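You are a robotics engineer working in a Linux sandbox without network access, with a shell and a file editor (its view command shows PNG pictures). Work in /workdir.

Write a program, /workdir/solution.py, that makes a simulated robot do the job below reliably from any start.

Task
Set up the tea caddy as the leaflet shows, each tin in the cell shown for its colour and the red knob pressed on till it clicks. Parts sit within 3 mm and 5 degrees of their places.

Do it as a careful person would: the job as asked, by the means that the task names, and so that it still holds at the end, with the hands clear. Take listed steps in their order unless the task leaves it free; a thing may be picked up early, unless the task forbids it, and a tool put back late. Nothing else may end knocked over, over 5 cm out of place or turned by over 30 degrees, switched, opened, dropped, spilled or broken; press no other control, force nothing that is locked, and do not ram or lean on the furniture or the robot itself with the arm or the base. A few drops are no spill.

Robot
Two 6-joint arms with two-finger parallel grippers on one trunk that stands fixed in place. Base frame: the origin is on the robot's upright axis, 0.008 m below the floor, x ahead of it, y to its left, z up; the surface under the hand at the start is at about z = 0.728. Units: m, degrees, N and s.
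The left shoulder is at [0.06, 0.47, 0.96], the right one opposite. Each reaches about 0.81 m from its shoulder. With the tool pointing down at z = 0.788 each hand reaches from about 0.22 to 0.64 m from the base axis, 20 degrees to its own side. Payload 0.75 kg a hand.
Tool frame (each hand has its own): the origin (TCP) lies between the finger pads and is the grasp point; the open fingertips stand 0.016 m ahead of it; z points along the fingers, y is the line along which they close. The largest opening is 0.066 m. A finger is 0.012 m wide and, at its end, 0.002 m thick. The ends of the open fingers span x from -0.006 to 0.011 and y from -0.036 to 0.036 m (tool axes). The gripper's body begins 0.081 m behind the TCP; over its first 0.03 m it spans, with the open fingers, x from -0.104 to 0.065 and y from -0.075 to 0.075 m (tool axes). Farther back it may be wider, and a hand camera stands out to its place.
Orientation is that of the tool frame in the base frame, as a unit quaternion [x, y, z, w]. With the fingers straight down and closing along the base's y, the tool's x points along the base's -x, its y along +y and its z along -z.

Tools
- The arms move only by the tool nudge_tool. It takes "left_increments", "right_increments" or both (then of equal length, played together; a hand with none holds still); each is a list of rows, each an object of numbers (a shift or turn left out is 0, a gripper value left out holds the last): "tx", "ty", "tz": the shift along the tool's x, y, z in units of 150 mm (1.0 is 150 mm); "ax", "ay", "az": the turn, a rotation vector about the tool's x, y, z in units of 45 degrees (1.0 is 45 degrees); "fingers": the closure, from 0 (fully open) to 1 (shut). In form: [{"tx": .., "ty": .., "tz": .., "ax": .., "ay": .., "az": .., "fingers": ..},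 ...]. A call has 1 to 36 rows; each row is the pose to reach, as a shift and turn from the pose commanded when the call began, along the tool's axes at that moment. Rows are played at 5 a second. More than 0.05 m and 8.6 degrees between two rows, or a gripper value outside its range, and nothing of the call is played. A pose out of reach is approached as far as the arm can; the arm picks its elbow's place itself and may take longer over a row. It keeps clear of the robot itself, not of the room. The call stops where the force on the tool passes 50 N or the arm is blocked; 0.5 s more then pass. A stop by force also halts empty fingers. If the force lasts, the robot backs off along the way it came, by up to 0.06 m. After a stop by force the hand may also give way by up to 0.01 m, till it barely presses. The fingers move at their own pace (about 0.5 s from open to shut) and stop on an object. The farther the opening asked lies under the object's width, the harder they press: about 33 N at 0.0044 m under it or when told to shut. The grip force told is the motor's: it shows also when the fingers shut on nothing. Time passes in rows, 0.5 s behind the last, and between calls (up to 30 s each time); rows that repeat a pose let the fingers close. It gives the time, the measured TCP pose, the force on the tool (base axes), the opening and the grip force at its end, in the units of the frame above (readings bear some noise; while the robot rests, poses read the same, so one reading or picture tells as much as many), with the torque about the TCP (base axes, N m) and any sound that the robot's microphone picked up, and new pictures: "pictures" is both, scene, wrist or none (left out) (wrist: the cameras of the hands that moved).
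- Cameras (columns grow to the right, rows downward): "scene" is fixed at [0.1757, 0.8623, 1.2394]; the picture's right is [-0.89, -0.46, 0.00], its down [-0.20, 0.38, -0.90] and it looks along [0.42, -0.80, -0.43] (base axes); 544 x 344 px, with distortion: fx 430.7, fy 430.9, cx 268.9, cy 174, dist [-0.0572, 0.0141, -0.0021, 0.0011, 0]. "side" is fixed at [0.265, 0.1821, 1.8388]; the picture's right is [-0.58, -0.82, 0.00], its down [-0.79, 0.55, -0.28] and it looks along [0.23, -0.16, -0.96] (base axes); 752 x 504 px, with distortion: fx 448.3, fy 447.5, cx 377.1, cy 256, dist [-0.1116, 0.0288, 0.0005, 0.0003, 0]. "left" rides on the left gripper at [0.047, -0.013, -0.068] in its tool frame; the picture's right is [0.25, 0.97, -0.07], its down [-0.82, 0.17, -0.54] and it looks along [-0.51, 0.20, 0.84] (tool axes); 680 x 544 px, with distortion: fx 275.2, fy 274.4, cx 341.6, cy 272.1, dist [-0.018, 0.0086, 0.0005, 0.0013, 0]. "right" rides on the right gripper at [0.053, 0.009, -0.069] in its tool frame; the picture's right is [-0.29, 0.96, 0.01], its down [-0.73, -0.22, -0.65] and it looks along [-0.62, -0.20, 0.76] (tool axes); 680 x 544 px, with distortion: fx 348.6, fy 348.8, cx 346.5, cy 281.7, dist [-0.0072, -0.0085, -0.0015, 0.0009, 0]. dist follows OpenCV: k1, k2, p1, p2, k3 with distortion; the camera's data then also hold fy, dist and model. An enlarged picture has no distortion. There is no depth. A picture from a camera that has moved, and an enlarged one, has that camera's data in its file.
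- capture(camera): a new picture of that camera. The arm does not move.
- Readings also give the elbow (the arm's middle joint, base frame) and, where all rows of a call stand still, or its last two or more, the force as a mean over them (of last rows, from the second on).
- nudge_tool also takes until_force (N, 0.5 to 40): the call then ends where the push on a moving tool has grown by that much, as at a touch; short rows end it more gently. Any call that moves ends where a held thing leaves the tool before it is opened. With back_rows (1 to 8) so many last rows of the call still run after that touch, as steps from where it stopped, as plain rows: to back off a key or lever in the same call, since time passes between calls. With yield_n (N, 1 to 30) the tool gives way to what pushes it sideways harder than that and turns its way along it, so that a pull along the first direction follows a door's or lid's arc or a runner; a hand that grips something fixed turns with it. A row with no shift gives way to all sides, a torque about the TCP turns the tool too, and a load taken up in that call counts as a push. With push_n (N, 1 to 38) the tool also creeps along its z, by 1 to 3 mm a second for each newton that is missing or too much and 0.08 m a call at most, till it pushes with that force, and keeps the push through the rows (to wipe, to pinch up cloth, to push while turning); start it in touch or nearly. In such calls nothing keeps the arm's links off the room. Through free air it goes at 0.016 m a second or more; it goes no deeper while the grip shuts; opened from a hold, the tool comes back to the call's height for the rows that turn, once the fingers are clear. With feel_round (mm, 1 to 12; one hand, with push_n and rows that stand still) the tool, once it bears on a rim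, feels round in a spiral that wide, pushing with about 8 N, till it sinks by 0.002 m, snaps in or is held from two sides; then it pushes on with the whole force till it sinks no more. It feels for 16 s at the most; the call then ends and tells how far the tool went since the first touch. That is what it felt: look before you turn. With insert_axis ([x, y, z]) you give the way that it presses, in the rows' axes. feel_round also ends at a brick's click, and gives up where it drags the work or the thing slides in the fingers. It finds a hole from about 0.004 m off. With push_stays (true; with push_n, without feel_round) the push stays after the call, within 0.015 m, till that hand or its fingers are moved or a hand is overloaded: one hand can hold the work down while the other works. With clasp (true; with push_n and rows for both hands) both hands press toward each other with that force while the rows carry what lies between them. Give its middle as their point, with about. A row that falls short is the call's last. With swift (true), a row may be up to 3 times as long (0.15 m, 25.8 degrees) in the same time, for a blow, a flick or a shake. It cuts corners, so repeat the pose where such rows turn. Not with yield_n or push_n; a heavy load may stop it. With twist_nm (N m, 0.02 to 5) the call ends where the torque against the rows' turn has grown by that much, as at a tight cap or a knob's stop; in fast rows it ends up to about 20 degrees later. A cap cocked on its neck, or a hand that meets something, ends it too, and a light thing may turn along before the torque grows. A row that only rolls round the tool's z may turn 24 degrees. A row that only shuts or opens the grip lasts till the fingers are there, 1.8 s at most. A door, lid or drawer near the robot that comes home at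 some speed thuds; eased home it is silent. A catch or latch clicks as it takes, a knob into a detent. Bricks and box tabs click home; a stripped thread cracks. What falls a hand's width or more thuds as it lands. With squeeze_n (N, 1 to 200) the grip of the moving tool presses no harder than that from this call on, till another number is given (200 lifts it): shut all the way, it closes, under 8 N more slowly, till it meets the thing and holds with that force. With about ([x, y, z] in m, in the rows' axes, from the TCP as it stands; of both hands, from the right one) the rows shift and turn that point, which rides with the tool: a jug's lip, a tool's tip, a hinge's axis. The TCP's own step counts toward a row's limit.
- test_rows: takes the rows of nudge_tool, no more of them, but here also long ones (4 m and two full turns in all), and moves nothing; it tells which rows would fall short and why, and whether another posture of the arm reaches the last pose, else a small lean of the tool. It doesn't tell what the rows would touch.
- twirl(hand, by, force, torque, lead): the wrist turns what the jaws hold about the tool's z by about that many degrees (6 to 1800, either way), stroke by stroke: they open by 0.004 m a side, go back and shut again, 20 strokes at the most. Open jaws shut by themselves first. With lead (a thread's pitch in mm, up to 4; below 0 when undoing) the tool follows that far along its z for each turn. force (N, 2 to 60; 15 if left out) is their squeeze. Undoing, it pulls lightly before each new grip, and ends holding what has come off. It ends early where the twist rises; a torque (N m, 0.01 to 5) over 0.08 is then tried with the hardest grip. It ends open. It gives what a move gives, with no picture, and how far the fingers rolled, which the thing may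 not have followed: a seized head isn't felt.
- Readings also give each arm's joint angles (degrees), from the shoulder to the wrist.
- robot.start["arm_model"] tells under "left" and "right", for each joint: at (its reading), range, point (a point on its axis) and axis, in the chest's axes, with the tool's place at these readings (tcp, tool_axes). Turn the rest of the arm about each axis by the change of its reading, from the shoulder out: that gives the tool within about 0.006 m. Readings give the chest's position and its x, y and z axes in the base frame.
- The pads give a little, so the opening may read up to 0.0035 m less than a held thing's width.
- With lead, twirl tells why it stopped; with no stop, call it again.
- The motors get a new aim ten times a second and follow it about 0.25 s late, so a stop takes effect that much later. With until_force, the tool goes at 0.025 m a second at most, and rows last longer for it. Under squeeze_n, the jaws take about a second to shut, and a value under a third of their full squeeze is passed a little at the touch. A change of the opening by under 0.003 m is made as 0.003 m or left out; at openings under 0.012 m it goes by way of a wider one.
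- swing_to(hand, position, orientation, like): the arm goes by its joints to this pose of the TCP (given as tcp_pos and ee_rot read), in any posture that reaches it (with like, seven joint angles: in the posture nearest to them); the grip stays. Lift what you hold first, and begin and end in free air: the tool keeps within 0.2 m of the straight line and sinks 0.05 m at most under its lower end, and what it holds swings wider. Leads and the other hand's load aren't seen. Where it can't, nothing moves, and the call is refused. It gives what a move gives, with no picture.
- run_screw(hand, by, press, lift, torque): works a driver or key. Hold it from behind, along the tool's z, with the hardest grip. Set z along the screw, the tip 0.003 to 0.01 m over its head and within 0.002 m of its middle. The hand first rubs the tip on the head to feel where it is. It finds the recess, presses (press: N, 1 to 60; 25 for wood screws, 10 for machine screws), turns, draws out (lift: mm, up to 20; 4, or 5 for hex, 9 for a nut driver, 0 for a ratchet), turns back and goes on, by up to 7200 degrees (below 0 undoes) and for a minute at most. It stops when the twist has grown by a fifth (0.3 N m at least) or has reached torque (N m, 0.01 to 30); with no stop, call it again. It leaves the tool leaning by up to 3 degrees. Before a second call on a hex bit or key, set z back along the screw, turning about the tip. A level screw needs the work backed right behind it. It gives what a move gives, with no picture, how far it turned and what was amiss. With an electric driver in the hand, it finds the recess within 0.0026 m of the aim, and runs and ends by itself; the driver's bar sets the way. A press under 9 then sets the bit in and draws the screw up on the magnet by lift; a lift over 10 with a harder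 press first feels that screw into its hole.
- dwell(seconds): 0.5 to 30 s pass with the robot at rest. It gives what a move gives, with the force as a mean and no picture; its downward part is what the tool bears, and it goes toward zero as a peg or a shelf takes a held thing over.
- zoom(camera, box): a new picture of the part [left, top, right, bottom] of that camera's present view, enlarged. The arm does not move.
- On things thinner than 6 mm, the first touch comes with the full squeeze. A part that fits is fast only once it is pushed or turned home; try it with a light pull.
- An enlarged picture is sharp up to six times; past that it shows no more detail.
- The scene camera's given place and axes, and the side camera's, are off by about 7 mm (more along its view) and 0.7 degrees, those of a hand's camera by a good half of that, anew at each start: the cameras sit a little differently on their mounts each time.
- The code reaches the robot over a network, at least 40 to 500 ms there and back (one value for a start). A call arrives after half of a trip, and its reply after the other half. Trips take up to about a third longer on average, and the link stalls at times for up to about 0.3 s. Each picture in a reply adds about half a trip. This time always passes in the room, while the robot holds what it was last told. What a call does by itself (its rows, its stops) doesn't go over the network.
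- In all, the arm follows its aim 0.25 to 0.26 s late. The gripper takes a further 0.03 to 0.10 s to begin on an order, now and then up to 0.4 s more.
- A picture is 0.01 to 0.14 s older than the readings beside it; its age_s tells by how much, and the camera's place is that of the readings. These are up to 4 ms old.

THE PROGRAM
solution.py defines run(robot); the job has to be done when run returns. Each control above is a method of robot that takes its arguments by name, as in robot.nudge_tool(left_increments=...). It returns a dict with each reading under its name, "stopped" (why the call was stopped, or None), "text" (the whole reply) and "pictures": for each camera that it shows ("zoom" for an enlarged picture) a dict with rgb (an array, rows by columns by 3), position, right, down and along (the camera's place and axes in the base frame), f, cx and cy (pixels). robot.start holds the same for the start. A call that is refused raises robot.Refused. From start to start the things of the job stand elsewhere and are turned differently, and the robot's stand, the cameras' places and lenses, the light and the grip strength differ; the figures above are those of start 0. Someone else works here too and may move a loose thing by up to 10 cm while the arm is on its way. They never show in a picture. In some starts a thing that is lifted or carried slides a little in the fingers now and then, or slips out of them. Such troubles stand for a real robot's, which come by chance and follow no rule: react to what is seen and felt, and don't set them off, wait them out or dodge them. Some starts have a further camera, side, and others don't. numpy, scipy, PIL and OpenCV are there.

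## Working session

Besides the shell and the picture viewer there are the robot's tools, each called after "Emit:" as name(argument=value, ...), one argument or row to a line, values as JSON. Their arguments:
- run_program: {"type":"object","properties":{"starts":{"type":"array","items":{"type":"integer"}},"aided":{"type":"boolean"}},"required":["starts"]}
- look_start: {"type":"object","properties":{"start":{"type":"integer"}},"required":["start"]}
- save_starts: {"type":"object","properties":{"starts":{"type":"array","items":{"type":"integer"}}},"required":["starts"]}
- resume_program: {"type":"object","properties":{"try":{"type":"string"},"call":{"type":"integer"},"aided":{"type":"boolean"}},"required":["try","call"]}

Start 0 reads:
time: 0.0
left_tcp_pos: [0.2878, 0.0123, 1.0334]
left_ee_rot: [0.003, 1.0, 0.01, -0.006]
left_force: [-0.3, 0.7, 0.4]
left_wrist_torque: [0.02, -0.02, 0.01]
left_gripper_width: 0.066
left_grasp_force: 0.1
left_joint angles: [63.5, 35.6, 0.0, 42.2, 0.1, 103.6, 63.1]
left_elbow: [0.1602, 0.2709, 1.169]
right_tcp_pos: [0.4765, -0.329, 0.9893]
right_ee_rot: [-0.001, 1.0, -0.004, -0.01]
right_force: [0.2, 0.7, 0.4]
right_wrist_torque: [0.02, 0.0, -0.01]
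right_gripper_width: 0.066
right_grasp_force: 0.1
right_joint angles: [18.7, 17.4, 0.0, 80.1, 0.0, 83.8, 18.5]
right_elbow: [0.1991, -0.4232, 1.228]
chest position: [-0.0002, -0.0, 0.96]
chest axes: [[1.0, 0.0, 0.0], [0.0, 1.0, 0.0], [0.0, 0.0, 1.0]]
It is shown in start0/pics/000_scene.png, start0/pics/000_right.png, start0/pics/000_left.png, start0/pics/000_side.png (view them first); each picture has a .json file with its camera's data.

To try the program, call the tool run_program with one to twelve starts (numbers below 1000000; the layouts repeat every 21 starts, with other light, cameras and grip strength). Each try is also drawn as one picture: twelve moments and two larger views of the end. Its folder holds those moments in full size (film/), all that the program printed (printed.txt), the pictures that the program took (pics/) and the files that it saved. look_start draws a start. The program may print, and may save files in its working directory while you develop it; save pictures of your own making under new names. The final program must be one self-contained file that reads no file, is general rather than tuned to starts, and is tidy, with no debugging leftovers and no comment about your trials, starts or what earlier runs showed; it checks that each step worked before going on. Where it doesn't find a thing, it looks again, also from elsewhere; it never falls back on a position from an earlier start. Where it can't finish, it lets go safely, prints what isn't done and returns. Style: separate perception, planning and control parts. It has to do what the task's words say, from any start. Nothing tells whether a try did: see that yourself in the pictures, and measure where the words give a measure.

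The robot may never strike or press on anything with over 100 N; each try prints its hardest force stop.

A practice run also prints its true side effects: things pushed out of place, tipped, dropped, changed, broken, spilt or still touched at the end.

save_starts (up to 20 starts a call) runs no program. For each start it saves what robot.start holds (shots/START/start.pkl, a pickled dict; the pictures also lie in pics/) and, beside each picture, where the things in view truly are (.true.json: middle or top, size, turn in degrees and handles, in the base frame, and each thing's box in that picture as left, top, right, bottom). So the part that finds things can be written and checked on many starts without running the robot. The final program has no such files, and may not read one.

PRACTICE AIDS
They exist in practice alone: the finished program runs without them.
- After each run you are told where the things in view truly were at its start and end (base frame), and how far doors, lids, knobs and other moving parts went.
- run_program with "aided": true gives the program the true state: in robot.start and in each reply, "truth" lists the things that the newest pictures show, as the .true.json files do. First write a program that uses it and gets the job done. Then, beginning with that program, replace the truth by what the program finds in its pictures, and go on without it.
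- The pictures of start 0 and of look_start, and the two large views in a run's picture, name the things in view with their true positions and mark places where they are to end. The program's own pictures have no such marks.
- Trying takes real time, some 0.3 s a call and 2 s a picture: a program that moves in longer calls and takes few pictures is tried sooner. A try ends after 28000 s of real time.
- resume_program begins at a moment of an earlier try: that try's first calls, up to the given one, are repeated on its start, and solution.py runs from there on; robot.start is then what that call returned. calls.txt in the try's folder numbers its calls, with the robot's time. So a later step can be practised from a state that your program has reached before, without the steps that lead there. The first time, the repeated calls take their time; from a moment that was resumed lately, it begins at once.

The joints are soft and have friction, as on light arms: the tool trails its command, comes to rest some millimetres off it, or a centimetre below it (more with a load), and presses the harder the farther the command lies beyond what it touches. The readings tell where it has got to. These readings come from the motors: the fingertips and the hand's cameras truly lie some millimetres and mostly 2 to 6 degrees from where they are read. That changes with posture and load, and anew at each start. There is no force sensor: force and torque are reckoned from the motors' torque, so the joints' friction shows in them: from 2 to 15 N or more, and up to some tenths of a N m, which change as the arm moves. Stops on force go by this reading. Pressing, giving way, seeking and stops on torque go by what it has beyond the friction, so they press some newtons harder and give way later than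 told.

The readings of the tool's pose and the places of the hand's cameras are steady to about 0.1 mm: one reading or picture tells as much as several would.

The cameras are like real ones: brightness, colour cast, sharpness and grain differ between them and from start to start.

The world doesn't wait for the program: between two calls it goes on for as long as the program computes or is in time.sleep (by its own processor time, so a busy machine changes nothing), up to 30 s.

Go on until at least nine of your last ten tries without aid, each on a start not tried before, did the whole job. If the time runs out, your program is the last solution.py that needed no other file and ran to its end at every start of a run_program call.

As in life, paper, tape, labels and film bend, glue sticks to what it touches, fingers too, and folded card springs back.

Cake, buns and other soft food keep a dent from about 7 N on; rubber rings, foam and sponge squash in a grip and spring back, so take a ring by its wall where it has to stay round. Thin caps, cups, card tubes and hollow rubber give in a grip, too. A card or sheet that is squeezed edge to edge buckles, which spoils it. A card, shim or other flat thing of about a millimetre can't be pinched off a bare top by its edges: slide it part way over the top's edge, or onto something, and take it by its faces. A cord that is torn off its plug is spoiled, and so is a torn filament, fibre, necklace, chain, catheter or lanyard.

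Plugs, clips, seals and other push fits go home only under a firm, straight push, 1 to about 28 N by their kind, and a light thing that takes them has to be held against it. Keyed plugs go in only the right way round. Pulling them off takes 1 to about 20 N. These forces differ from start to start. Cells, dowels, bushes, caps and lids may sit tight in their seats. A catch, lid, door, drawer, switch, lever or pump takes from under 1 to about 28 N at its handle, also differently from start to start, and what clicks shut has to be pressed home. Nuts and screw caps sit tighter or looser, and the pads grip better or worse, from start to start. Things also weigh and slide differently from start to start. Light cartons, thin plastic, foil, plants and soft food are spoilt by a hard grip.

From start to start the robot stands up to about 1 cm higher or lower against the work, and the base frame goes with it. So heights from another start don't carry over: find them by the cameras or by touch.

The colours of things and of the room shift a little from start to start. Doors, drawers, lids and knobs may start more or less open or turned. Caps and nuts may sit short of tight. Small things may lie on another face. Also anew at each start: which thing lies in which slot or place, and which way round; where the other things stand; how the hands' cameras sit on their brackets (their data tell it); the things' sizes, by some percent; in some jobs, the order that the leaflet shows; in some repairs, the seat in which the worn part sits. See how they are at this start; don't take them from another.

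```bash
cd /workdir; ls -laR . | head -50; cat start0/pics/*.json; nproc; python3 -c "import cv2, scipy, numpy; print(cv2.__version__, scipy.__version__, numpy.__version__)"
```

```text
.:
total 16
drwxr-xr-x  4 agent agent 4096 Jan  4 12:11 .
drwxr-xr-x 22 root  root  4096 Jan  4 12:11 ..
drwxr-xr-x  2 agent agent 4096 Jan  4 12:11 pics
drwxr-xr-x  3 agent agent 4096 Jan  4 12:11 start0

./pics:
total 8
drwxr-xr-x 2 agent agent 4096 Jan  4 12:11 .
drwxr-xr-x 4 agent agent 4096 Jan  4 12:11 ..

./start0:
total 12
drwxr-xr-x 3 agent agent 4096 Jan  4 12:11 .
drwxr-xr-x 4 agent agent 4096 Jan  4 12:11 ..
drwxr-xr-x 2 agent agent 4096 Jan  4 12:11 pics

./start0/pics:
total 1872
drwxr-xr-x 2 agent agent   4096 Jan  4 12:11 .
drwxr-xr-x 3 agent agent   4096 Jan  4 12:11 ..
-rw-r--r-- 1 agent agent    275 Jan  1  1970 000_left.json
-rw-r--r-- 1 agent agent 431838 Jan  1  1970 000_left.png
-rw-r--r-- 1 agent agent    281 Jan  1  1970 000_right.json
-rw-r--r-- 1 agent agent 561746 Jan  1  1970 000_right.png
-rw-r--r-- 1 agent agent    276 Jan  1  1970 000_scene.json
-rw-r--r-- 1 agent agent 281408 Jan  1  1970 000_scene.png
-rw-r--r-- 1 agent agent    276 Jan  1  1970 000_side.json
-rw-r--r-- 1 agent agent 609247 Jan  1  1970 000_side.png
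{"position": [0.2423, -0.0016, 1.1011], "right": [-0.2446, 0.9648, 0.097], "down": [0.8298, 0.1566, 0.5356], "along": [0.5015, 0.2115, -0.8389], "f": 275.2, "cx": 341.6, "cy": 272.1, "fy": 274.4, "dist": [-0.018, 0.0086, 0.0005, 0.0013, 0], "model": "radial", "age_s": 0.124}{"position": [0.4255, -0.3189, 1.0592], "right": [0.2916, 0.9564, -0.0202], "down": [0.7432, -0.2132, 0.6342], "along": [0.6022, -0.1999, -0.7729], "f": 348.6, "cx": 346.5, "cy": 281.7, "fy": 348.8, "dist": [-0.0072, -0.0085, -0.0015, 0.0009, 0], "model": "radial", "age_s": 0.111}{"position": [0.1757, 0.8623, 1.2394], "right": [-0.886, -0.4638, 0.0], "down": [-0.1978, 0.378, -0.9044], "along": [0.4194, -0.8013, -0.4266], "f": 430.7, "cx": 268.9, "cy": 174.0, "fy": 430.9, "dist": [-0.0572, 0.0141, -0.0021, 0.0011, 0], "model": "radial", "age_s": 0.106}{"position": [0.265, 0.1821, 1.8388], "right": [-0.5755, -0.8178, 0.0], "down": [-0.7854, 0.5527, -0.2785], "along": [0.2278, -0.1603, -0.9604], "f": 448.3, "cx": 377.1, "cy": 256.0, "fy": 447.5, "dist": [-0.1116, 0.0288, 0.0005, 0.0003, 0], "model": "radial", "age_s": 0.129}2
4.12.0 1.16.1 2.3.5
```

View /workdir/start0/pics/000_scene.png

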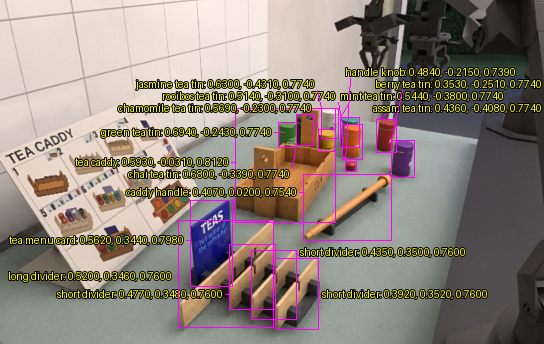

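View /workdir/start0/pics/000_right.png

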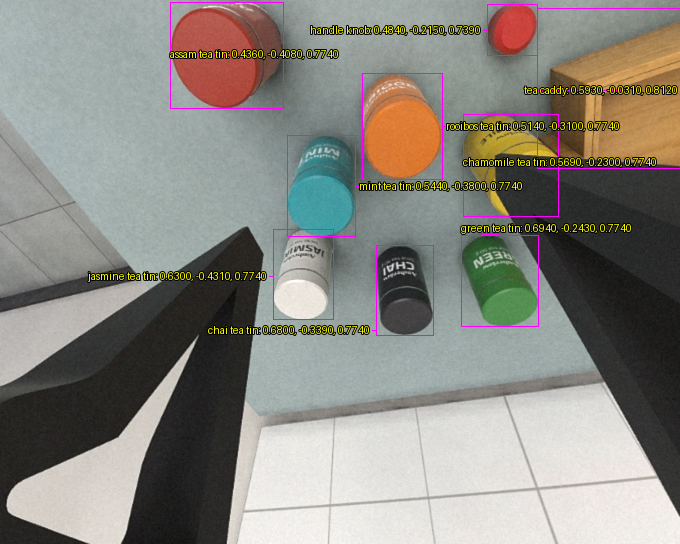

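View /workdir/start0/pics/000_left.png

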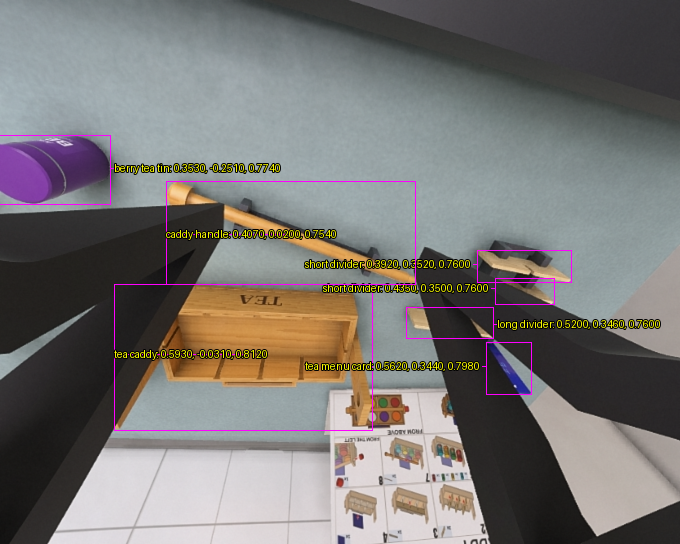

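View /workdir/start0/pics/000_side.png

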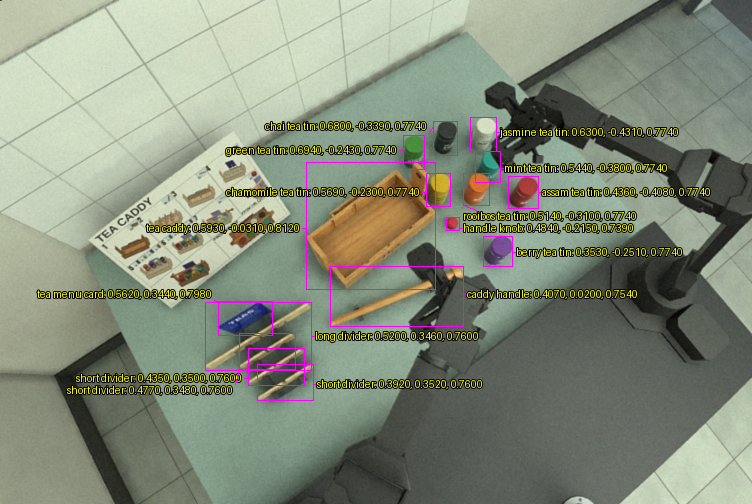

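Emit:
save_starts(
  starts=[0,1,2,3,4,5,6,7,8,9,10,11,12,13,14,15,16,17,18,19],
)

```text
shots/0: start.pkl, pics/000_scene.true.json, pics/000_right.true.json, pics/000_left.true.json, pics/000_side.true.json
shots/1: start.pkl, pics/000_scene.true.json, pics/000_right.true.json, pics/000_left.true.json, pics/000_side.true.json
shots/2: start.pkl, pics/000_scene.true.json, pics/000_right.true.json, pics/000_left.true.json, pics/000_side.true.json
shots/3: start.pkl, pics/000_scene.true.json, pics/000_right.true.json, pics/000_left.true.json, pics/000_side.true.json
shots/4: start.pkl, pics/000_scene.true.json, pics/000_right.true.json, pics/000_left.true.json, pics/000_side.true.json
shots/5: start.pkl, pics/000_scene.true.json, pics/000_right.true.json, pics/000_left.true.json, pics/000_side.true.json
shots/6: start.pkl, pics/000_scene.true.json, pics/000_right.true.json, pics/000_left.true.json, pics/000_side.true.json
shots/7: start.pkl, pics/000_scene.true.json, pics/000_right.true.json, pics/000_left.true.json, pics/000_side.true.json
shots/8: start.pkl, pics/000_scene.true.json, pics/000_right.true.json, pics/000_left.true.json, pics/000_side.true.json
shots/9: start.pkl, pics/000_scene.true.json, pics/000_right.true.json, pics/000_left.true.json, pics/000_side.true.json
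shots/10: start.pkl, pics/000_scene.true.json, pics/000_right.true.json, pics/000_left.true.json, pics/000_side.true.json
shots/11: start.pkl, pics/000_scene.true.json, pics/000_right.true.json, pics/000_left.true.json, pics/000_side.true.json
shots/12: start.pkl, pics/000_scene.true.json, pics/000_right.true.json, pics/000_left.true.json, pics/000_side.true.json
shots/13: start.pkl, pics/000_scene.true.json, pics/000_right.true.json, pics/000_left.true.json, pics/000_side.true.json
shots/14: start.pkl, pics/000_scene.true.json, pics/000_right.true.json, pics/000_left.true.json, pics/000_side.true.json
shots/15: start.pkl, pics/000_scene.true.json, pics/000_right.true.json, pics/000_left.true.json, pics/000_side.true.json
shots/16: start.pkl, pics/000_scene.true.json, pics/000_right.true.json, pics/000_left.true.json, pics/000_side.true.json
shots/17: start.pkl, pics/000_scene.true.json, pics/000_right.true.json, pics/000_left.true.json, pics/000_side.true.json
shots/18: start.pkl, pics/000_scene.true.json, pics/000_right.true.json, pics/000_left.true.json, pics/000_side.true.json
shots/19: start.pkl, pics/000_scene.true.json, pics/000_right.true.json, pics/000_left.true.json, pics/000_side.true.json
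```

```bash
cd /workdir; cat > solution.py <<'E'
import numpy as np, pickle
from PIL import Image
def run(robot):
    s=robot.start
    for k,v in s.items():
        if k!='pictures': print(k, v)
    print(dir(robot))
    for i,(cam,box) in enumerate([('scene',[0,110,220,300]),('side',[80,125,300,315]),('side',[150,190,290,310]),('side',[300,150,450,300]),('side',[195,290,325,410]),('scene',[170,190,330,340]),('scene',[225,100,425,250])]):
        r=robot.zoom(camera=cam,box=box)
        print(r['text'])
        print({k:v for k,v in r['pictures']['zoom'].items() if k!='rgb'}, r['pictures']['zoom']['rgb'].shape)
E
```

```text
(no output)
```

Emit:
run_program(
  starts=[0],
  aided=true,
)

```text
start 0: the program ran to its end; ended at 1 s after 7 calls; force stops 0; side effects: none; picture: runs/002_start0/film.png
truly, at the start (base frame, m): tea caddy middle [0.593, -0.031, 0.812], turned -86.0 degrees; short divider middle [0.392, 0.352, 0.76], turned -93.0 degrees; short divider middle [0.435, 0.35, 0.76], turned -93.0 degrees; short divider middle [0.477, 0.348, 0.76], turned -93.0 degrees; long divider middle [0.52, 0.346, 0.76], turned -93.0 degrees; tea menu card middle [0.562, 0.344, 0.798], turned -93.0 degrees; assam tea tin middle [0.436, -0.408, 0.774], turned -80.0 degrees; green tea tin middle [0.694, -0.243, 0.774], turned -101.0 degrees; chamomile tea tin middle [0.569, -0.23, 0.774], turned -109.0 degrees; mint tea tin middle [0.544, -0.38, 0.774], turned -92.0 degrees; rooibos tea tin middle [0.514, -0.31, 0.774], turned -72.0 degrees; berry tea tin middle [0.353, -0.251, 0.774], turned -64.0 degrees; jasmine tea tin middle [0.63, -0.431, 0.774], turned -91.0 degrees; chai tea tin middle [0.68, -0.339, 0.774], turned -92.0 degrees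; caddy handle middle [0.407, 0.02, 0.754], turned 167.0 degrees; handle knob middle [0.484, -0.215, 0.739], turned -127.0 degrees
truly, at the end (base frame, m): tea caddy middle [0.593, -0.031, 0.812], turned -86.0 degrees; short divider middle [0.392, 0.352, 0.76], turned -93.0 degrees; short divider middle [0.435, 0.35, 0.76], turned -93.0 degrees; short divider middle [0.477, 0.348, 0.76], turned -93.0 degrees; long divider middle [0.52, 0.346, 0.76], turned -93.0 degrees; tea menu card middle [0.562, 0.344, 0.798], turned -93.0 degrees; assam tea tin middle [0.436, -0.408, 0.774], turned -80.0 degrees; green tea tin middle [0.694, -0.243, 0.774], turned -101.0 degrees; chamomile tea tin middle [0.569, -0.23, 0.774], turned -109.0 degrees; mint tea tin middle [0.544, -0.38, 0.774], turned -92.0 degrees; rooibos tea tin middle [0.514, -0.31, 0.774], turned -72.0 degrees; berry tea tin middle [0.353, -0.251, 0.774], turned -64.0 degrees; jasmine tea tin middle [0.63, -0.431, 0.774], turned -91.0 degrees; chai tea tin middle [0.68, -0.339, 0.774], turned -92.0 degrees; caddy handle middle [0.407, 0.02, 0.754], turned 167.0 degrees; handle knob middle [0.484, -0.215, 0.739], turned -127.0 degrees
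__', '__delattr__', '__dict__', '__dir__', '__doc__', '__eq__', '__firstlineno__', '__format__', '__ge__', '__getattr__', '__getattribute__', '__getstate__', '__gt__', '__hash__', '__init__', '__init_subclass__', '__le__', '__lt__', '__module__', '__ne__', '__new__', '__reduce__', '__reduce_ex__', '__repr__', '__setattr__', '__sizeof__', '__static_attributes__', '__str__', '__subclasshook__', '__weakref__', '_answer', '_n', 'start']
1.77 times; it has an f, cx and cy of its own
{'position': array([0.1757, 0.8623, 1.2394]), 'right': array([-0.886 , -0.4638,  0.    ]), 'down': array([-0.1978,  0.378 , -0.9044]), 'along': array([ 0.4194, -0.8013, -0.4266]), 'f': 762.9, 'cx': 507.0, 'cy': 115.2, 'age_s': 0.13} (346, 544, 3)
2.50 times; it has an f, cx and cy of its own
{'position': array([0.265 , 0.1821, 1.8388]), 'right': array([-0.5755, -0.8178,  0.    ]), 'down': array([-0.7854,  0.5527, -0.2785]), 'along': array([ 0.2278, -0.1603, -0.9604]), 'f': 1121.3, 'cx': 866.7, 'cy': 348.2, 'age_s': 0.129} (503, 752, 3)
4.06 times; it has an f, cx and cy of its own
{'position': array([0.265 , 0.1821, 1.8388]), 'right': array([-0.5755, -0.8178,  0.    ]), 'down': array([-0.7854,  0.5527, -0.2785]), 'along': array([ 0.2278, -0.1603, -0.9604]), 'f': 1819.3, 'cx': 1029.1, 'cy': 277.2, 'age_s': 0.106} (503, 752, 3)
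3.32 times; it has an f, cx and cy of its own
{'position': array([0.265 , 0.1821, 1.8388]), 'right': array([-0.5755, -0.8178,  0.    ]), 'down': array([-0.7854,  0.5527, -0.2785]), 'along': array([ 0.2278, -0.1603, -0.9604]), 'f': 1490.0, 'cx': 383.1, 'cy': 356.4, 'age_s': 0.115} (503, 752, 3)
4.03 times; it has an f, cx and cy of its own
{'position': array([0.265 , 0.1821, 1.8388]), 'right': array([-0.5755, -0.8178,  0.    ]), 'down': array([-0.7854,  0.5527, -0.2785]), 'along': array([ 0.2278, -0.1603, -0.9604]), 'f': 1806.2, 'cx': 859.8, 'cy': -137.8, 'age_s': 0.125} (503, 752, 3)
2.27 times; it has an f, cx and cy of its own
{'position': array([0.1757, 0.8623, 1.2394]), 'right': array([-0.886 , -0.4638,  0.    ]), 'down': array([-0.1978,  0.378 , -0.9044]), 'along': array([ 0.4194, -0.8013, -0.4266]), 'f': 976.6, 'cx': 315.7, 'cy': -36.3, 'age_s': 0.122} (346, 544, 3)
2.29 times; it has an f, cx and cy of its own
{'position': array([0.1757, 0.8623, 1.2394]), 'right': array([-0.886 , -0.4638,  0.    ]), 'down': array([-0.1978,  0.378 , -0.9044]), 'along': array([ 0.4194, -0.8013, -0.4266]), 'f': 984.8, 'cx': 142.2, 'cy': 169.9, 'age_s': 0.132} (346, 544, 3)
```

```bash
cd /workdir; ls -R runs | head -60; cat runs/002_start0/printed.txt | cut -c1-6000; cat runs/002_start0/calls.txt; cat shots/0/pics/000_side.true.json
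```

```text
runs:
002_start0

runs/002_start0:
calls.txt
film
film.png
pics
printed.txt
solution.py

runs/002_start0/film:
00_0s.png
01_0s.png
02_0s.png
03_0s.png
04_0s.png
05_0s.png
06_1s.png
07_1s.png
08_1s.png
09_1s.png
10_1s.png
11_1s.png

runs/002_start0/pics:
000_left.json
000_left.png
000_right.json
000_right.png
000_scene.json
000_scene.png
000_side.json
000_side.png
001_zoom.json
001_zoom.png
002_zoom.json
002_zoom.png
003_zoom.json
003_zoom.png
004_zoom.json
004_zoom.png
005_zoom.json
005_zoom.png
006_zoom.json
006_zoom.png
007_zoom.json
007_zoom.png
stopped None
text time: 0.0
left_tcp_pos: [0.2878, 0.0123, 1.0334]
left_ee_rot: [0.003, 1.0, 0.01, -0.006]
left_force: [-0.3, 0.7, 0.4]
left_wrist_torque: [0.02, -0.02, 0.01]
left_gripper_width: 0.066
left_grasp_force: 0.1
left_joint angles: [63.5, 35.6, 0.0, 42.2, 0.1, 103.6, 63.1]
left_elbow: [0.1602, 0.2709, 1.169]
right_tcp_pos: [0.4765, -0.329, 0.9893]
right_ee_rot: [-0.001, 1.0, -0.004, -0.01]
right_force: [0.2, 0.7, 0.4]
right_wrist_torque: [0.02, 0.0, -0.01]
right_gripper_width: 0.066
right_grasp_force: 0.1
right_joint angles: [18.7, 17.4, 0.0, 80.1, 0.0, 83.8, 18.5]
right_elbow: [0.1991, -0.4232, 1.228]
chest position: [-0.0002, -0.0, 0.96]
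chest axes: [[1.0, 0.0, 0.0], [0.0, 1.0, 0.0], [0.0, 0.0, 1.0]]
time 0.0
left_tcp_pos [0.2878, 0.0123, 1.0334]
left_ee_rot [0.003, 1.0, 0.01, -0.006]
left_force [-0.3, 0.7, 0.4]
left_wrist_torque [0.02, -0.02, 0.01]
left_gripper_width 0.066
left_grasp_force 0.1
left_joint angles [63.5, 35.6, 0.0, 42.2, 0.1, 103.6, 63.1]
left_elbow [0.1602, 0.2709, 1.169]
right_tcp_pos [0.4765, -0.329, 0.9893]
right_ee_rot [-0.001, 1.0, -0.004, -0.01]
right_force [0.2, 0.7, 0.4]
right_wrist_torque [0.02, 0.0, -0.01]
right_gripper_width 0.066
right_grasp_force 0.1
right_joint angles [18.7, 17.4, 0.0, 80.1, 0.0, 83.8, 18.5]
right_elbow [0.1991, -0.4232, 1.228]
chest position [-0.0002, -0.0, 0.96]
chest axes [[1.0, 0.0, 0.0], [0.0, 1.0, 0.0], [0.0, 0.0, 1.0]]
truth [{'name': 'tea caddy', 'centre': [0.593, -0.031, 0.812], 'size': [0.314, 0.167, 0.167], 'yaw': -86.0, 'tilt': 0, 'foot_top_z': [0.728, 0.895]}, {'name': 'short divider', 'centre': [0.392, 0.352, 0.76], 'size': [0.14, 0.005, 0.047], 'yaw': -93.0, 'tilt': 0, 'foot_top_z': [0.737, 0.784]}, {'name': 'short divider', 'centre': [0.435, 0.35, 0.76], 'size': [0.14, 0.005, 0.047], 'yaw': -93.0, 'tilt': 0, 'foot_top_z': [0.737, 0.784]}, {'name': 'short divider', 'centre': [0.477, 0.348, 0.76], 'size': [0.14, 0.005, 0.047], 'yaw': -93.0, 'tilt': 0, 'foot_top_z': [0.737, 0.784]}, {'name': 'long divider', 'centre': [0.52, 0.346, 0.76], 'size': [0.278, 0.005, 0.047], 'yaw': -93.0, 'tilt': 0, 'foot_top_z': [0.737, 0.784]}, {'name': 'tea menu card', 'centre': [0.562, 0.344, 0.798], 'size': [0.106, 0.005, 0.122], 'yaw': -93.0, 'tilt': 0, 'foot_top_z': [0.737, 0.859]}, {'name': 'assam tea tin', 'centre': [0.436, -0.408, 0.774], 'size': [0.051, 0.051, 0.09], 'yaw': -80.0, 'tilt': 0, 'foot_top_z': [0.728, 0.819]}, {'name': 'green tea tin', 'centre':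 [0.694, -0.243, 0.774], 'size': [0.051, 0.051, 0.09], 'yaw': -101.0, 'tilt': 0, 'foot_top_z': [0.728, 0.819]}, {'name': 'chamomile tea tin', 'centre': [0.569, -0.23, 0.774], 'size': [0.051, 0.051, 0.09], 'yaw': -109.0, 'tilt': 0, 'foot_top_z': [0.728, 0.819]}, {'name': 'mint tea tin', 'centre': [0.544, -0.38, 0.774], 'size': [0.051, 0.051, 0.09], 'yaw': -92.0, 'tilt': 0, 'foot_top_z': [0.728, 0.819]}, {'name': 'rooibos tea tin', 'centre': [0.514, -0.31, 0.774], 'size': [0.051, 0.051, 0.09], 'yaw': -72.0, 'tilt': 0, 'foot_top_z': [0.728, 0.819]}, {'name': 'berry tea tin', 'centre': [0.353, -0.251, 0.774], 'size': [0.051, 0.051, 0.09], 'yaw': -64.0, 'tilt': 0, 'foot_top_z': [0.728, 0.819]}, {'name': 'jasmine tea tin', 'centre': [0.63, -0.431, 0.774], 'size': [0.051, 0.051, 0.09], 'yaw': -91.0, 'tilt': 0, 'foot_top_z': [0.728, 0.819]}, {'name': 'chai tea tin', 'centre': [0.68, -0.339, 0.774], 'size': [0.051, 0.051, 0.09], 'yaw': -92.0, 'tilt': 0, 'foot_top_z': [0.728, 0.819]}, {'name': 'caddy handle', 'centre': [0.407, 0.02, 0.754], 'size': [0.03, 0.03, 0.349], 'yaw': 167.0, 'tilt': 90, 'foot_top_z': [0.737, 0.771]}, {'name': 'handle knob', 'centre': [0.484, -0.215, 0.739], 'size': [0.03, 0.03, 0.022], 'yaw': -127.0, 'tilt': 0, 'foot_top_z': [0.728, 0.751]}]
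arm_model {'left': {'at': [63.48, 35.56, 0.01, 42.21, 0.12, 103.62, 63.11], 'range': [[-175.0, 175.0], [-104.0, 70.0], [0.0, 0.0], [2.0, 178.0], [-175.0, 175.0], [-105.0, 126.0], [-175.0, 175.0]], 'point': [[0.06, 0.47, -0.048], [0.06, 0.47, 0.0], [0.06, 0.47, 0.0], [0.1595, 0.2705, 0.2094], [0.2468, 0.0956, 0.2518], [0.2904, 0.0082, 0.2729], [0.2891, 0.0104, 0.1682]], 'axis': [[0.0, 0.0, -1.0], [0.8948, 0.4464, 0.0], [0.0, 0.0, 0.0], [0.8948, 0.4464, 0.0], [-0.4363, 0.8745, -0.2118], [0.895, 0.446, -0.0021], [0.0128, -0.0209, 0.9997]], 'slides': [False, False, False, False, False, False, False], 'tcp': [0.2879, 0.0123, 0.0733], 'tool_axes': [[-0.9999, 0.006, 0.0121], [0.0063, 0.9998, 0.0208], [-0.012, 0.0209, -0.9997]]}, 'right': {'at': [18.71, 17.44, 0.0, 80.1, 0.0, 83.76, 18.53], 'range': [[-175.0, 175.0], [-104.0, 70.0], [0.0, 0.0], [2.0, 178.0], [-175.0, 175.0], [-105.0, 126.0], [-175.0, 175.0]], 'point': [[0.06, -0.47, -0.0481], [0.06, -0.47, 0.0], [0.06, -0.47, 0.0], [0.199, -0.4229, 0.2684], [0.3868, -0.3593, 0.2421], [0.4807, -0.3275, 0.229], [0.4784, -0.3283, 0.1243]], 'axis': [[0.0, 0.0, 1.0], [-0.3207, 0.9472, 0.0], [0.0, 0.0, 0.0], [-0.3207, 0.9472, 0.0], [0.939, 0.318, -0.1311], [-0.3208, 0.9472, 0.0], [-0.0213, -0.0073, -0.9997]], 'slides': [False, False, False, False, False, False, False], 'tcp': [0.4765, -0.329, 0.0293], 'tool_axes': [[-0.9998, -0.0023, 0.0205], [-0.0025, 1.0, -0.0072], [-0.0205, -0.0073, -0.9998]]}}
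['Refused', '__class__', '__copy__', '__deepcopy__', '__delattr__', '__dict__', '__dir__', '__doc__', '__eq__', '__firstlineno__', '__format__', '__ge__', '__getattr__', '__getattribute__', '__getstate__', '__gt__', '__hash__', '__init__', '__init_subclass__', '__le__', '__lt__', '__module__', '__ne__', '__new__', '__reduce__', '__reduce_ex__', '__repr__', '__setattr__', '__sizeof__', '__static_attributes__', '__str__', '__subclasshook__', '__weakref__', '_answer', '_n', 'start']
1.77 times; it has an f, cx and cy of its own
{'position': array([0.1757, 0.8623, 1.2394]), 'right': array([-0.886 , -0.4638,  0.    ]), 'down': array([-0.1978,  0.378 , -0.9044]), 'along': array([ 0.4194, -0.8013, -0.4266]), 'f': 762.9, 'cx': 507.0, 'cy': 115.2, 'age_s': 0.13} (346, 544, 3)
2.50 times; it has an f, cx and cy of its own
{'position': array([0.265 , 0.1821, 1.8388]), 'right': array([-0.5755, -0.8178,  0.    ]), 'down': array([-0.7854,  0.5527, -0.2785]), 'along': array([ 0.2278, -0.1603, -0.9604]), 'f': 1121.3, 'cx': 866.7, 'cy': 348.2, 'age_s': 0.129} (503, 752, 3)
4.06 times; it has an f, cx and cy of its own
{'position': array([0.265 , 0.1821, 1.8388]), 'right': array([-0.5755, -0.8178,  0.    ]), 'down': array([-0.7854,  0.5527, -0.2785]), 'along': array([ 0.2278, -0.1603, -0.9604]), 'f': 1819.3, 'cx': 1029.1, 'cy': 277.2, 'age_s': 0.106} (503, 752, 3)
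3.32 times; it has an f, cx and cy of its own
{'position': array([0.265 , 0.1821, 1.8388]), 'right': array([-0.5755, -0.8178,  0.    ]), 'down': array([-0.7854,  0.5527, -0.2785]), 'along': array([ 0.2278, -0.1603, -0.9604]), 'f': 1490.0, 'cx': 383.1, 'cy': 356.4, 'age_s': 0.115} (503, 752, 3)
4.03 times; it has an f, cx and cy of its own
{'position': array([0.265 , 0.1821, 1.8388]), 'right': array([-0.5755, -0.8178,  0.    ]), 'down': array([-0.7854,  0.5527, -0.2785]), 'along': array([ 0.2278, -0.1603, -0.9604]), 'f': 1806.2, 'cx': 859.8, 'cy': -137.8, 'age_s': 0.125} (503, 752, 3)
2.27 times; it has an f, cx and cy of its own
{'position': array([0.1757, 0.8623, 1.2394]), 'right': array([-0.886 , -0.4638,  0.    ]), 'down': array([-0.1978,  0.378 , -0.9044]), 'along': array([ 0.4194, -0.8013, -0.4266]), 'f': 976.6, 'cx': 315.7, 'cy': -36.3, 'age_s': 0.122} (346, 544, 3)
2.29 times; it has an f, cx and cy of its own
{'position': array([0.1757, 0.8623, 1.2394]), 'right': array([-0.886 , -0.4638,  0.    ]), 'down': array([-0.1978,  0.378 , -0.9044]), 'along': array([ 0.4194, -0.8013, -0.4266]), 'f': 984.8, 'cx': 142.2, 'cy': 169.9, 'age_s': 0.132} (346, 544, 3)
1 0.1 s zoom
2 0.2 s zoom
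3 0.3 s zoom
4 0.4 s zoom
5 0.5 s zoom
6 0.7 s zoom
7 0.8 s zoom
{"time_s": 0.0, "things": [{"name": "tea caddy", "centre": [0.593, -0.031, 0.812], "size": [0.314, 0.167, 0.167], "yaw": -86.0, "tilt": 0, "foot_top_z": [0.728, 0.895], "box": [306, 162, 435, 289]}, {"name": "short divider", "centre": [0.392, 0.352, 0.76], "size": [0.14, 0.005, 0.047], "yaw": -93.0, "tilt": 0, "foot_top_z": [0.737, 0.784], "box": [257, 364, 313, 400]}, {"name": "short divider", "centre": [0.435, 0.35, 0.76], "size": [0.14, 0.005, 0.047], "yaw": -93.0, "tilt": 0, "foot_top_z": [0.737, 0.784], "box": [248, 348, 304, 385]}, {"name": "short divider", "centre": [0.477, 0.348, 0.76], "size": [0.14, 0.005, 0.047], "yaw": -93.0, "tilt": 0, "foot_top_z": [0.737, 0.784], "box": [239, 333, 295, 369]}, {"name": "long divider", "centre": [0.52, 0.346, 0.76], "size": [0.278, 0.005, 0.047], "yaw": -93.0, "tilt": 0, "foot_top_z": [0.737, 0.784], "box": [205, 302, 311, 370]}, {"name": "tea menu card", "centre": [0.562, 0.344, 0.798], "size": [0.106, 0.005, 0.122], "yaw": -93.0, "tilt": 0, "foot_top_z": [0.737, 0.859], "box": [218, 301, 272, 335]}, {"name": "assam tea tin", "centre": [0.436, -0.408, 0.774], "size": [0.051, 0.051, 0.09], "yaw": -80.0, "tilt": 0, "foot_top_z": [0.728, 0.819], "box": [508, 176, 538, 208]}, {"name": "green tea tin", "centre": [0.694, -0.243, 0.774], "size": [0.051, 0.051, 0.09], "yaw": -101.0, "tilt": 0, "foot_top_z": [0.728, 0.819], "box": [403, 135, 424, 169]}, {"name": "chamomile tea tin", "centre": [0.569, -0.23, 0.774], "size": [0.051, 0.051, 0.09], "yaw": -109.0, "tilt": 0, "foot_top_z": [0.728, 0.819], "box": [426, 173, 450, 206]}, {"name": "mint tea tin", "centre": [0.544, -0.38, 0.774], "size": [0.051, 0.051, 0.09], "yaw": -92.0, "tilt": 0, "foot_top_z": [0.728, 0.819],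 "box": [475, 151, 500, 182]}, {"name": "rooibos tea tin", "centre": [0.514, -0.31, 0.774], "size": [0.051, 0.051, 0.09], "yaw": -72.0, "tilt": 0, "foot_top_z": [0.728, 0.819], "box": [463, 173, 489, 205]}, {"name": "berry tea tin", "centre": [0.353, -0.251, 0.774], "size": [0.051, 0.051, 0.09], "yaw": -64.0, "tilt": 0, "foot_top_z": [0.728, 0.819], "box": [483, 236, 512, 266]}, {"name": "jasmine tea tin", "centre": [0.63, -0.431, 0.774], "size": [0.051, 0.051, 0.09], "yaw": -91.0, "tilt": 0, "foot_top_z": [0.728, 0.819], "box": [470, 117, 496, 151]}, {"name": "chai tea tin", "centre": [0.68, -0.339, 0.774], "size": [0.051, 0.051, 0.09], "yaw": -92.0, "tilt": 0, "foot_top_z": [0.728, 0.819], "box": [433, 121, 457, 155]}, {"name": "caddy handle", "centre": [0.407, 0.02, 0.754], "size": [0.03, 0.03, 0.349], "yaw": 167.0, "tilt": 90, "foot_top_z": [0.737, 0.771], "box": [330, 266, 463, 326]}, {"name": "handle knob", "centre": [0.484, -0.215, 0.739], "size": [0.03, 0.03, 0.022], "yaw": -127.0, "tilt": 0, "foot_top_z": [0.728, 0.751], "box": [446, 217, 459, 230]}]}
```

View /workdir/runs/002_start0/pics/002_zoom.png

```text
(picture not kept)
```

View /workdir/runs/002_start0/pics/001_zoom.png

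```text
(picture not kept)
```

View /workdir/runs/002_start0/pics/004_zoom.png

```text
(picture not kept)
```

View /workdir/runs/002_start0/pics/005_zoom.png

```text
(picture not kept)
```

View /workdir/runs/002_start0/pics/006_zoom.png

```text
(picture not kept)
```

View /workdir/runs/002_start0/pics/007_zoom.png

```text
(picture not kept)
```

View /workdir/runs/002_start0/film.png

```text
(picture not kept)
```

```bash
cd /workdir; cat > solution.py <<'E'
import numpy as np, pickle
from PIL import Image
def run(robot):
    for i,(cam,box) in enumerate([('scene',[10,140,100,200]),('scene',[80,130,170,190]),('scene',[30,185,120,245]),('scene',[105,165,195,225]),('scene',[60,215,150,275]),('side',[180,140,300,220]),('side',[180,180,300,260]),('side',[100,190,220,270]),('side',[130,230,250,310])]):
        r=robot.zoom(camera=cam,box=box)
        print(r['text'])
E
cat > mont.py <<'E'
import sys, cv2, numpy as np
def mont(ims, cols, out, w=None):
    ims=[cv2.imread(i) if isinstance(i,str) else i for i in ims]
    if w: ims=[cv2.resize(i,(w,int(i.shape[0]*w/i.shape[1])),interpolation=cv2.INTER_AREA if w<i.shape[1] else cv2.INTER_CUBIC) for i in ims]
    H=max(i.shape[0] for i in ims); W=max(i.shape[1] for i in ims)
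    rows=(len(ims)+cols-1)//cols
    M=np.zeros((rows*H,cols*W,3),np.uint8)
    for k,i in enumerate(ims):
        M[k//cols*H:k//cols*H+i.shape[0],k%cols*W:k%cols*W+i.shape[1]]=i
    cv2.imwrite(out,M)
if __name__=='__main__':
    mont(sys.argv[4:],int(sys.argv[2]),sys.argv[1],int(sys.argv[3]) or None)
E
python3 - <<'E'
import pickle, json, numpy as np
for s in range(20):
    d=pickle.load(open(f'/workdir/shots/{s}/start.pkl','rb'))
    print('==',s, list(d['pictures'].keys()), d['left_tcp_pos'], d['right_tcp_pos'], d['chest position'])
    for c,p in d['pictures'].items():
        print('   ',c,p['rgb'].shape,np.round(p['position'],3),np.round(p['along'],2),p['f'])
E
```

```text
== 0 ['scene', 'right', 'left', 'side'] [0.2878, 0.0123, 1.0334] [0.4765, -0.329, 0.9893] [-0.0002, -0.0, 0.96]
    scene (344, 544, 3) [0.176 0.862 1.239] [ 0.42 -0.8  -0.43] 430.7
    right (544, 680, 3) [ 0.426 -0.319  1.059] [ 0.6  -0.2  -0.77] 348.6
    left (544, 680, 3) [ 0.242 -0.002  1.101] [ 0.5   0.21 -0.84] 275.2
    side (504, 752, 3) [0.265 0.182 1.839] [ 0.23 -0.16 -0.96] 448.3
== 1 ['scene', 'right', 'left', 'side'] [0.2769, 0.0853, 1.0815] [0.4384, -0.3229, 1.0094] [-0.0, 0.0, 0.9598]
    scene (344, 544, 3) [0.065 0.868 1.272] [ 0.52 -0.74 -0.43] 457.8
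    right (544, 680, 3) [ 0.395 -0.309  1.077] [ 0.56 -0.13 -0.82] 306.5
    left (544, 680, 3) [0.226 0.07  1.148] [ 0.53  0.1  -0.84] 309.4
    side (504, 752, 3) [0.325 0.041 1.905] [ 0.17 -0.07 -0.98] 497.8
== 2 ['scene', 'right', 'left', 'side'] [0.3389, 0.1007, 1.0162] [0.3588, -0.2126, 0.9884] [0.0, 0.0, 0.96]
    scene (344, 544, 3) [0.178 0.934 1.202] [ 0.35 -0.85 -0.39] 444.1
    right (544, 680, 3) [ 0.307 -0.202  1.058] [ 0.56 -0.16 -0.81] 300.0
    left (544, 680, 3) [0.293 0.082 1.087] [ 0.55  0.16 -0.82] 311.7
    side (504, 752, 3) [0.254 0.317 1.831] [ 0.22 -0.28 -0.93] 509.0
== 3 ['scene', 'right', 'left', 'side'] [0.342, 0.0863, 0.9749] [0.3595, -0.2123, 1.0404] [0.0, 0.0, 0.9599]
    scene (344, 544, 3) [0.228 0.98  1.171] [ 0.4  -0.85 -0.34] 457.8
    right (544, 680, 3) [ 0.308 -0.201  1.107] [ 0.61 -0.17 -0.78] 324.6
    left (544, 680, 3) [0.291 0.073 1.043] [ 0.61  0.18 -0.78] 322.0
    side (504, 752, 3) [0.261 0.097 1.857] [ 0.25 -0.03 -0.97] 588.6
== 4 ['scene', 'right', 'left', 'side'] [0.3161, 0.1583, 1.0613] [0.3375, -0.0999, 1.0387] [0.0002, -0.0, 0.96]
    scene (344, 544, 3) [ 0.224 -0.79   1.273] [ 0.31  0.84 -0.45] 445.8
    right (544, 680, 3) [ 0.288 -0.081  1.109] [ 0.61 -0.22 -0.77] 318.0
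    left (544, 680, 3) [0.267 0.149 1.13 ] [ 0.49  0.21 -0.84] 310.9
    side (504, 752, 3) [0.32  0.076 1.904] [ 0.16 -0.02 -0.99] 538.9
== 5 ['scene', 'right', 'left', 'side'] [0.3282, 0.1312, 1.0179] [0.2975, -0.7445, 1.0337] [-0.0, -0.0, 0.9598]
    scene (344, 544, 3) [-0.15  -1.004  1.34 ] [ 0.57  0.73 -0.38] 471.7
    right (544, 680, 3) [ 0.256 -0.73   1.101] [ 0.57 -0.21 -0.79] 348.2
    left (544, 680, 3) [0.281 0.12  1.086] [ 0.57  0.14 -0.81] 285.4
    side (504, 752, 3) [ 0.232 -0.082  2.066] [ 0.18  0.08 -0.98] 464.8
== 6 ['scene', 'right', 'left', 'side'] [0.2837, 0.0547, 1.0435] [0.3988, -0.3314, 1.0841] [0.0002, -0.0001, 0.96]
    scene (344, 544, 3) [0.041 0.867 1.088] [ 0.56 -0.79 -0.25] 462.4
    right (544, 680, 3) [ 0.348 -0.323  1.157] [ 0.63 -0.12 -0.77] 305.6
    left (544, 680, 3) [0.236 0.034 1.112] [ 0.52  0.21 -0.83] 347.0
    side (504, 752, 3) [0.211 0.184 1.822] [ 0.24 -0.12 -0.96] 545.0
== 7 ['scene', 'right', 'left', 'side'] [0.3459, 0.0669, 0.9968] [0.3572, -0.216, 1.0168] [-0.0, -0.0001, 0.96]
    scene (344, 544, 3) [-0.386  0.888  1.38 ] [ 0.69 -0.6  -0.4 ] 462.4
    right (544, 680, 3) [ 0.303 -0.205  1.089] [ 0.62 -0.13 -0.78] 308.9
    left (544, 680, 3) [0.295 0.049 1.066] [ 0.52  0.09 -0.85] 319.7
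    side (504, 752, 3) [0.591 0.004 1.872] [-0.13  0.03 -0.99] 510.2
== 8 ['scene', 'right', 'left', 'side'] [0.3379, 0.1041, 1.038] [0.3184, -0.1523, 1.0275] [0.0001, -0.0, 0.9599]
    scene (344, 544, 3) [0.168 0.947 1.259] [ 0.41 -0.8  -0.44] 431.9
    right (544, 680, 3) [ 0.266 -0.142  1.1  ] [ 0.59 -0.12 -0.8 ] 365.6
    left (544, 680, 3) [0.292 0.086 1.107] [ 0.59  0.17 -0.79] 336.4
    side (504, 752, 3) [0.283 0.204 1.868] [ 0.22 -0.09 -0.97] 571.3
== 9 ['scene', 'right', 'left', 'side'] [0.286, 0.0399, 1.0438] [0.4028, -0.2748, 1.0507] [-0.0001, -0.0003, 0.96]
    scene (344, 544, 3) [ 0.078 -1.178  1.286] [ 0.4   0.84 -0.37] 476.4
    right (544, 680, 3) [ 0.356 -0.265  1.118] [ 0.52 -0.2  -0.83] 340.4
    left (544, 680, 3) [0.24  0.022 1.11 ] [ 0.6   0.16 -0.79] 310.5
    side (504, 752, 3) [ 0.122 -0.128  2.133] [ 0.31  0.06 -0.95] 641.1
== 10 ['scene', 'right', 'left', 'side'] [0.3411, 0.0927, 1.0093] [0.4289, -0.3773, 1.0496] [-0.0001, -0.0002, 0.9602]
    scene (344, 544, 3) [-0.068 -1.165  1.388] [ 0.46  0.78 -0.41] 462.4
    right (544, 680, 3) [ 0.386 -0.361  1.117] [ 0.57 -0.12 -0.81] 297.7
    left (544, 680, 3) [0.291 0.081 1.079] [ 0.61  0.14 -0.78] 333.4
    side (504, 752, 3) [0.285 0.057 1.912] [ 0.16 -0.12 -0.98] 529.8
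== 11 ['scene', 'right', 'left', 'side'] [0.3247, 0.1399, 1.0072] [0.3682, -0.1976, 1.0335] [0.0, 0.0001, 0.9599]
    scene (344, 544, 3) [0.256 0.972 1.306] [ 0.26 -0.82 -0.51] 383.1
    right (544, 680, 3) [ 0.319 -0.188  1.106] [ 0.62 -0.19 -0.76] 310.2
    left (544, 680, 3) [0.273 0.122 1.079] [ 0.62  0.16 -0.77] 333.3
    side (504, 752, 3) [0.29  0.103 1.881] [ 0.17  0.01 -0.99] 475.6
== 12 ['scene', 'right', 'left', 'side'] [0.2858, 0.0443, 1.0554] [0.406, -0.347, 1.0054] [-0.0, 0.0, 0.96]
    scene (344, 544, 3) [0.256 0.827 1.215] [ 0.3  -0.86 -0.42] 414.8
    right (544, 680, 3) [ 0.358 -0.331  1.075] [ 0.59 -0.23 -0.78] 328.5
    left (544, 680, 3) [0.24  0.029 1.122] [ 0.56  0.2  -0.8 ] 283.3
    side (504, 752, 3) [0.273 0.23  1.791] [ 0.23 -0.29 -0.93] 445.8
== 13 ['scene', 'right', 'left', 'side'] [0.3448, 0.0742, 1.0256] [0.3963, -0.3171, 1.0015] [-0.0001, 0.0001, 0.9599]
    scene (344, 544, 3) [0.067 0.801 1.189] [ 0.56 -0.75 -0.36] 462.4
    right (544, 680, 3) [ 0.346 -0.299  1.069] [ 0.55 -0.11 -0.83] 365.4
    left (544, 680, 3) [0.295 0.066 1.093] [ 0.5   0.19 -0.85] 329.6
    side (504, 752, 3) [0.576 0.06  1.871] [-0.    0.02 -1.  ] 456.6
== 14 ['scene', 'right', 'left', 'side'] [0.3498, 0.0339, 0.9567] [0.3857, -0.3526, 1.0733] [0.0001, 0.0001, 0.9599]
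    scene (344, 544, 3) [ 0.05  -1.233  1.269] [ 0.36  0.88 -0.31] 471.7
    right (544, 680, 3) [ 0.339 -0.338  1.144] [ 0.57 -0.16 -0.8 ] 377.2
    left (544, 680, 3) [0.306 0.023 1.024] [ 0.6   0.17 -0.78] 331.2
    side (504, 752, 3) [0.223 0.075 1.864] [ 0.24 -0.02 -0.97] 598.5
== 15 ['scene', 'right', 'left', 'side'] [0.284, 0.0549, 1.0538] [0.4684, -0.3291, 0.967] [0.0, 0.0001, 0.96]
    scene (344, 544, 3) [0.3   0.862 1.292] [ 0.24 -0.84 -0.49] 407.9
    right (544, 680, 3) [ 0.415 -0.311  1.039] [ 0.55 -0.17 -0.82] 295.9
    left (544, 680, 3) [0.228 0.045 1.124] [ 0.58  0.21 -0.79] 369.2
    side (504, 752, 3) [0.175 0.092 1.838] [ 0.36 -0.07 -0.93] 622.3
== 16 ['scene', 'right', 'left', 'side'] [0.3505, 0.038, 0.9707] [0.3708, -0.3198, 1.0326] [-0.0001, 0.0001, 0.96]
    scene (344, 544, 3) [0.018 0.8   1.189] [ 0.46 -0.81 -0.36] 426.9
    right (544, 680, 3) [ 0.319 -0.302  1.103] [ 0.57 -0.18 -0.8 ] 309.3
    left (544, 680, 3) [0.3   0.024 1.04 ] [ 0.59  0.22 -0.77] 311.5
    side (504, 752, 3) [0.208 0.136 1.838] [ 0.21 -0.18 -0.96] 525.9
== 17 ['scene', 'right', 'left', 'side'] [0.3515, 0.0268, 0.9554] [0.3728, -0.3152, 1.0219] [0.0001, 0.0, 0.9599]
    scene (344, 544, 3) [0.184 0.772 1.312] [ 0.42 -0.77 -0.49] 442.1
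    right (544, 680, 3) [ 0.324 -0.299  1.094] [ 0.59 -0.13 -0.8 ] 303.9
    left (544, 680, 3) [0.301 0.011 1.022] [ 0.64  0.14 -0.76] 315.6
    side (504, 752, 3) [0.116 0.168 2.176] [ 0.29 -0.2  -0.93] 647.5
== 18 ['scene', 'right', 'left', 'side'] [0.3383, 0.1, 1.0233] [0.3603, -0.2102, 0.9742] [0.0, -0.0, 0.9601]
    scene (344, 544, 3) [0.195 0.91  1.26 ] [ 0.31 -0.84 -0.44] 452.6
    right (544, 680, 3) [ 0.307 -0.197  1.045] [ 0.52 -0.09 -0.85] 327.5
    left (544, 680, 3) [0.287 0.078 1.092] [ 0.61  0.21 -0.76] 341.0
    side (504, 752, 3) [0.238 0.039 1.856] [ 0.17 -0.02 -0.99] 531.5
== 19 ['scene', 'right', 'left', 'side'] [0.3442, 0.0768, 0.9949] [0.38, -0.269, 1.0234] [-0.0002, 0.0001, 0.96]
    scene (344, 544, 3) [-0.02  -1.274  1.22 ] [ 0.4   0.88 -0.26] 471.7
    right (544, 680, 3) [ 0.329 -0.252  1.094] [ 0.48 -0.19 -0.85] 304.3
    left (544, 680, 3) [0.289 0.06  1.066] [ 0.61  0.16 -0.77] 344.1
    side (504, 752, 3) [0.193 0.053 1.893] [ 0.23 -0.05 -0.97] 595.1
```

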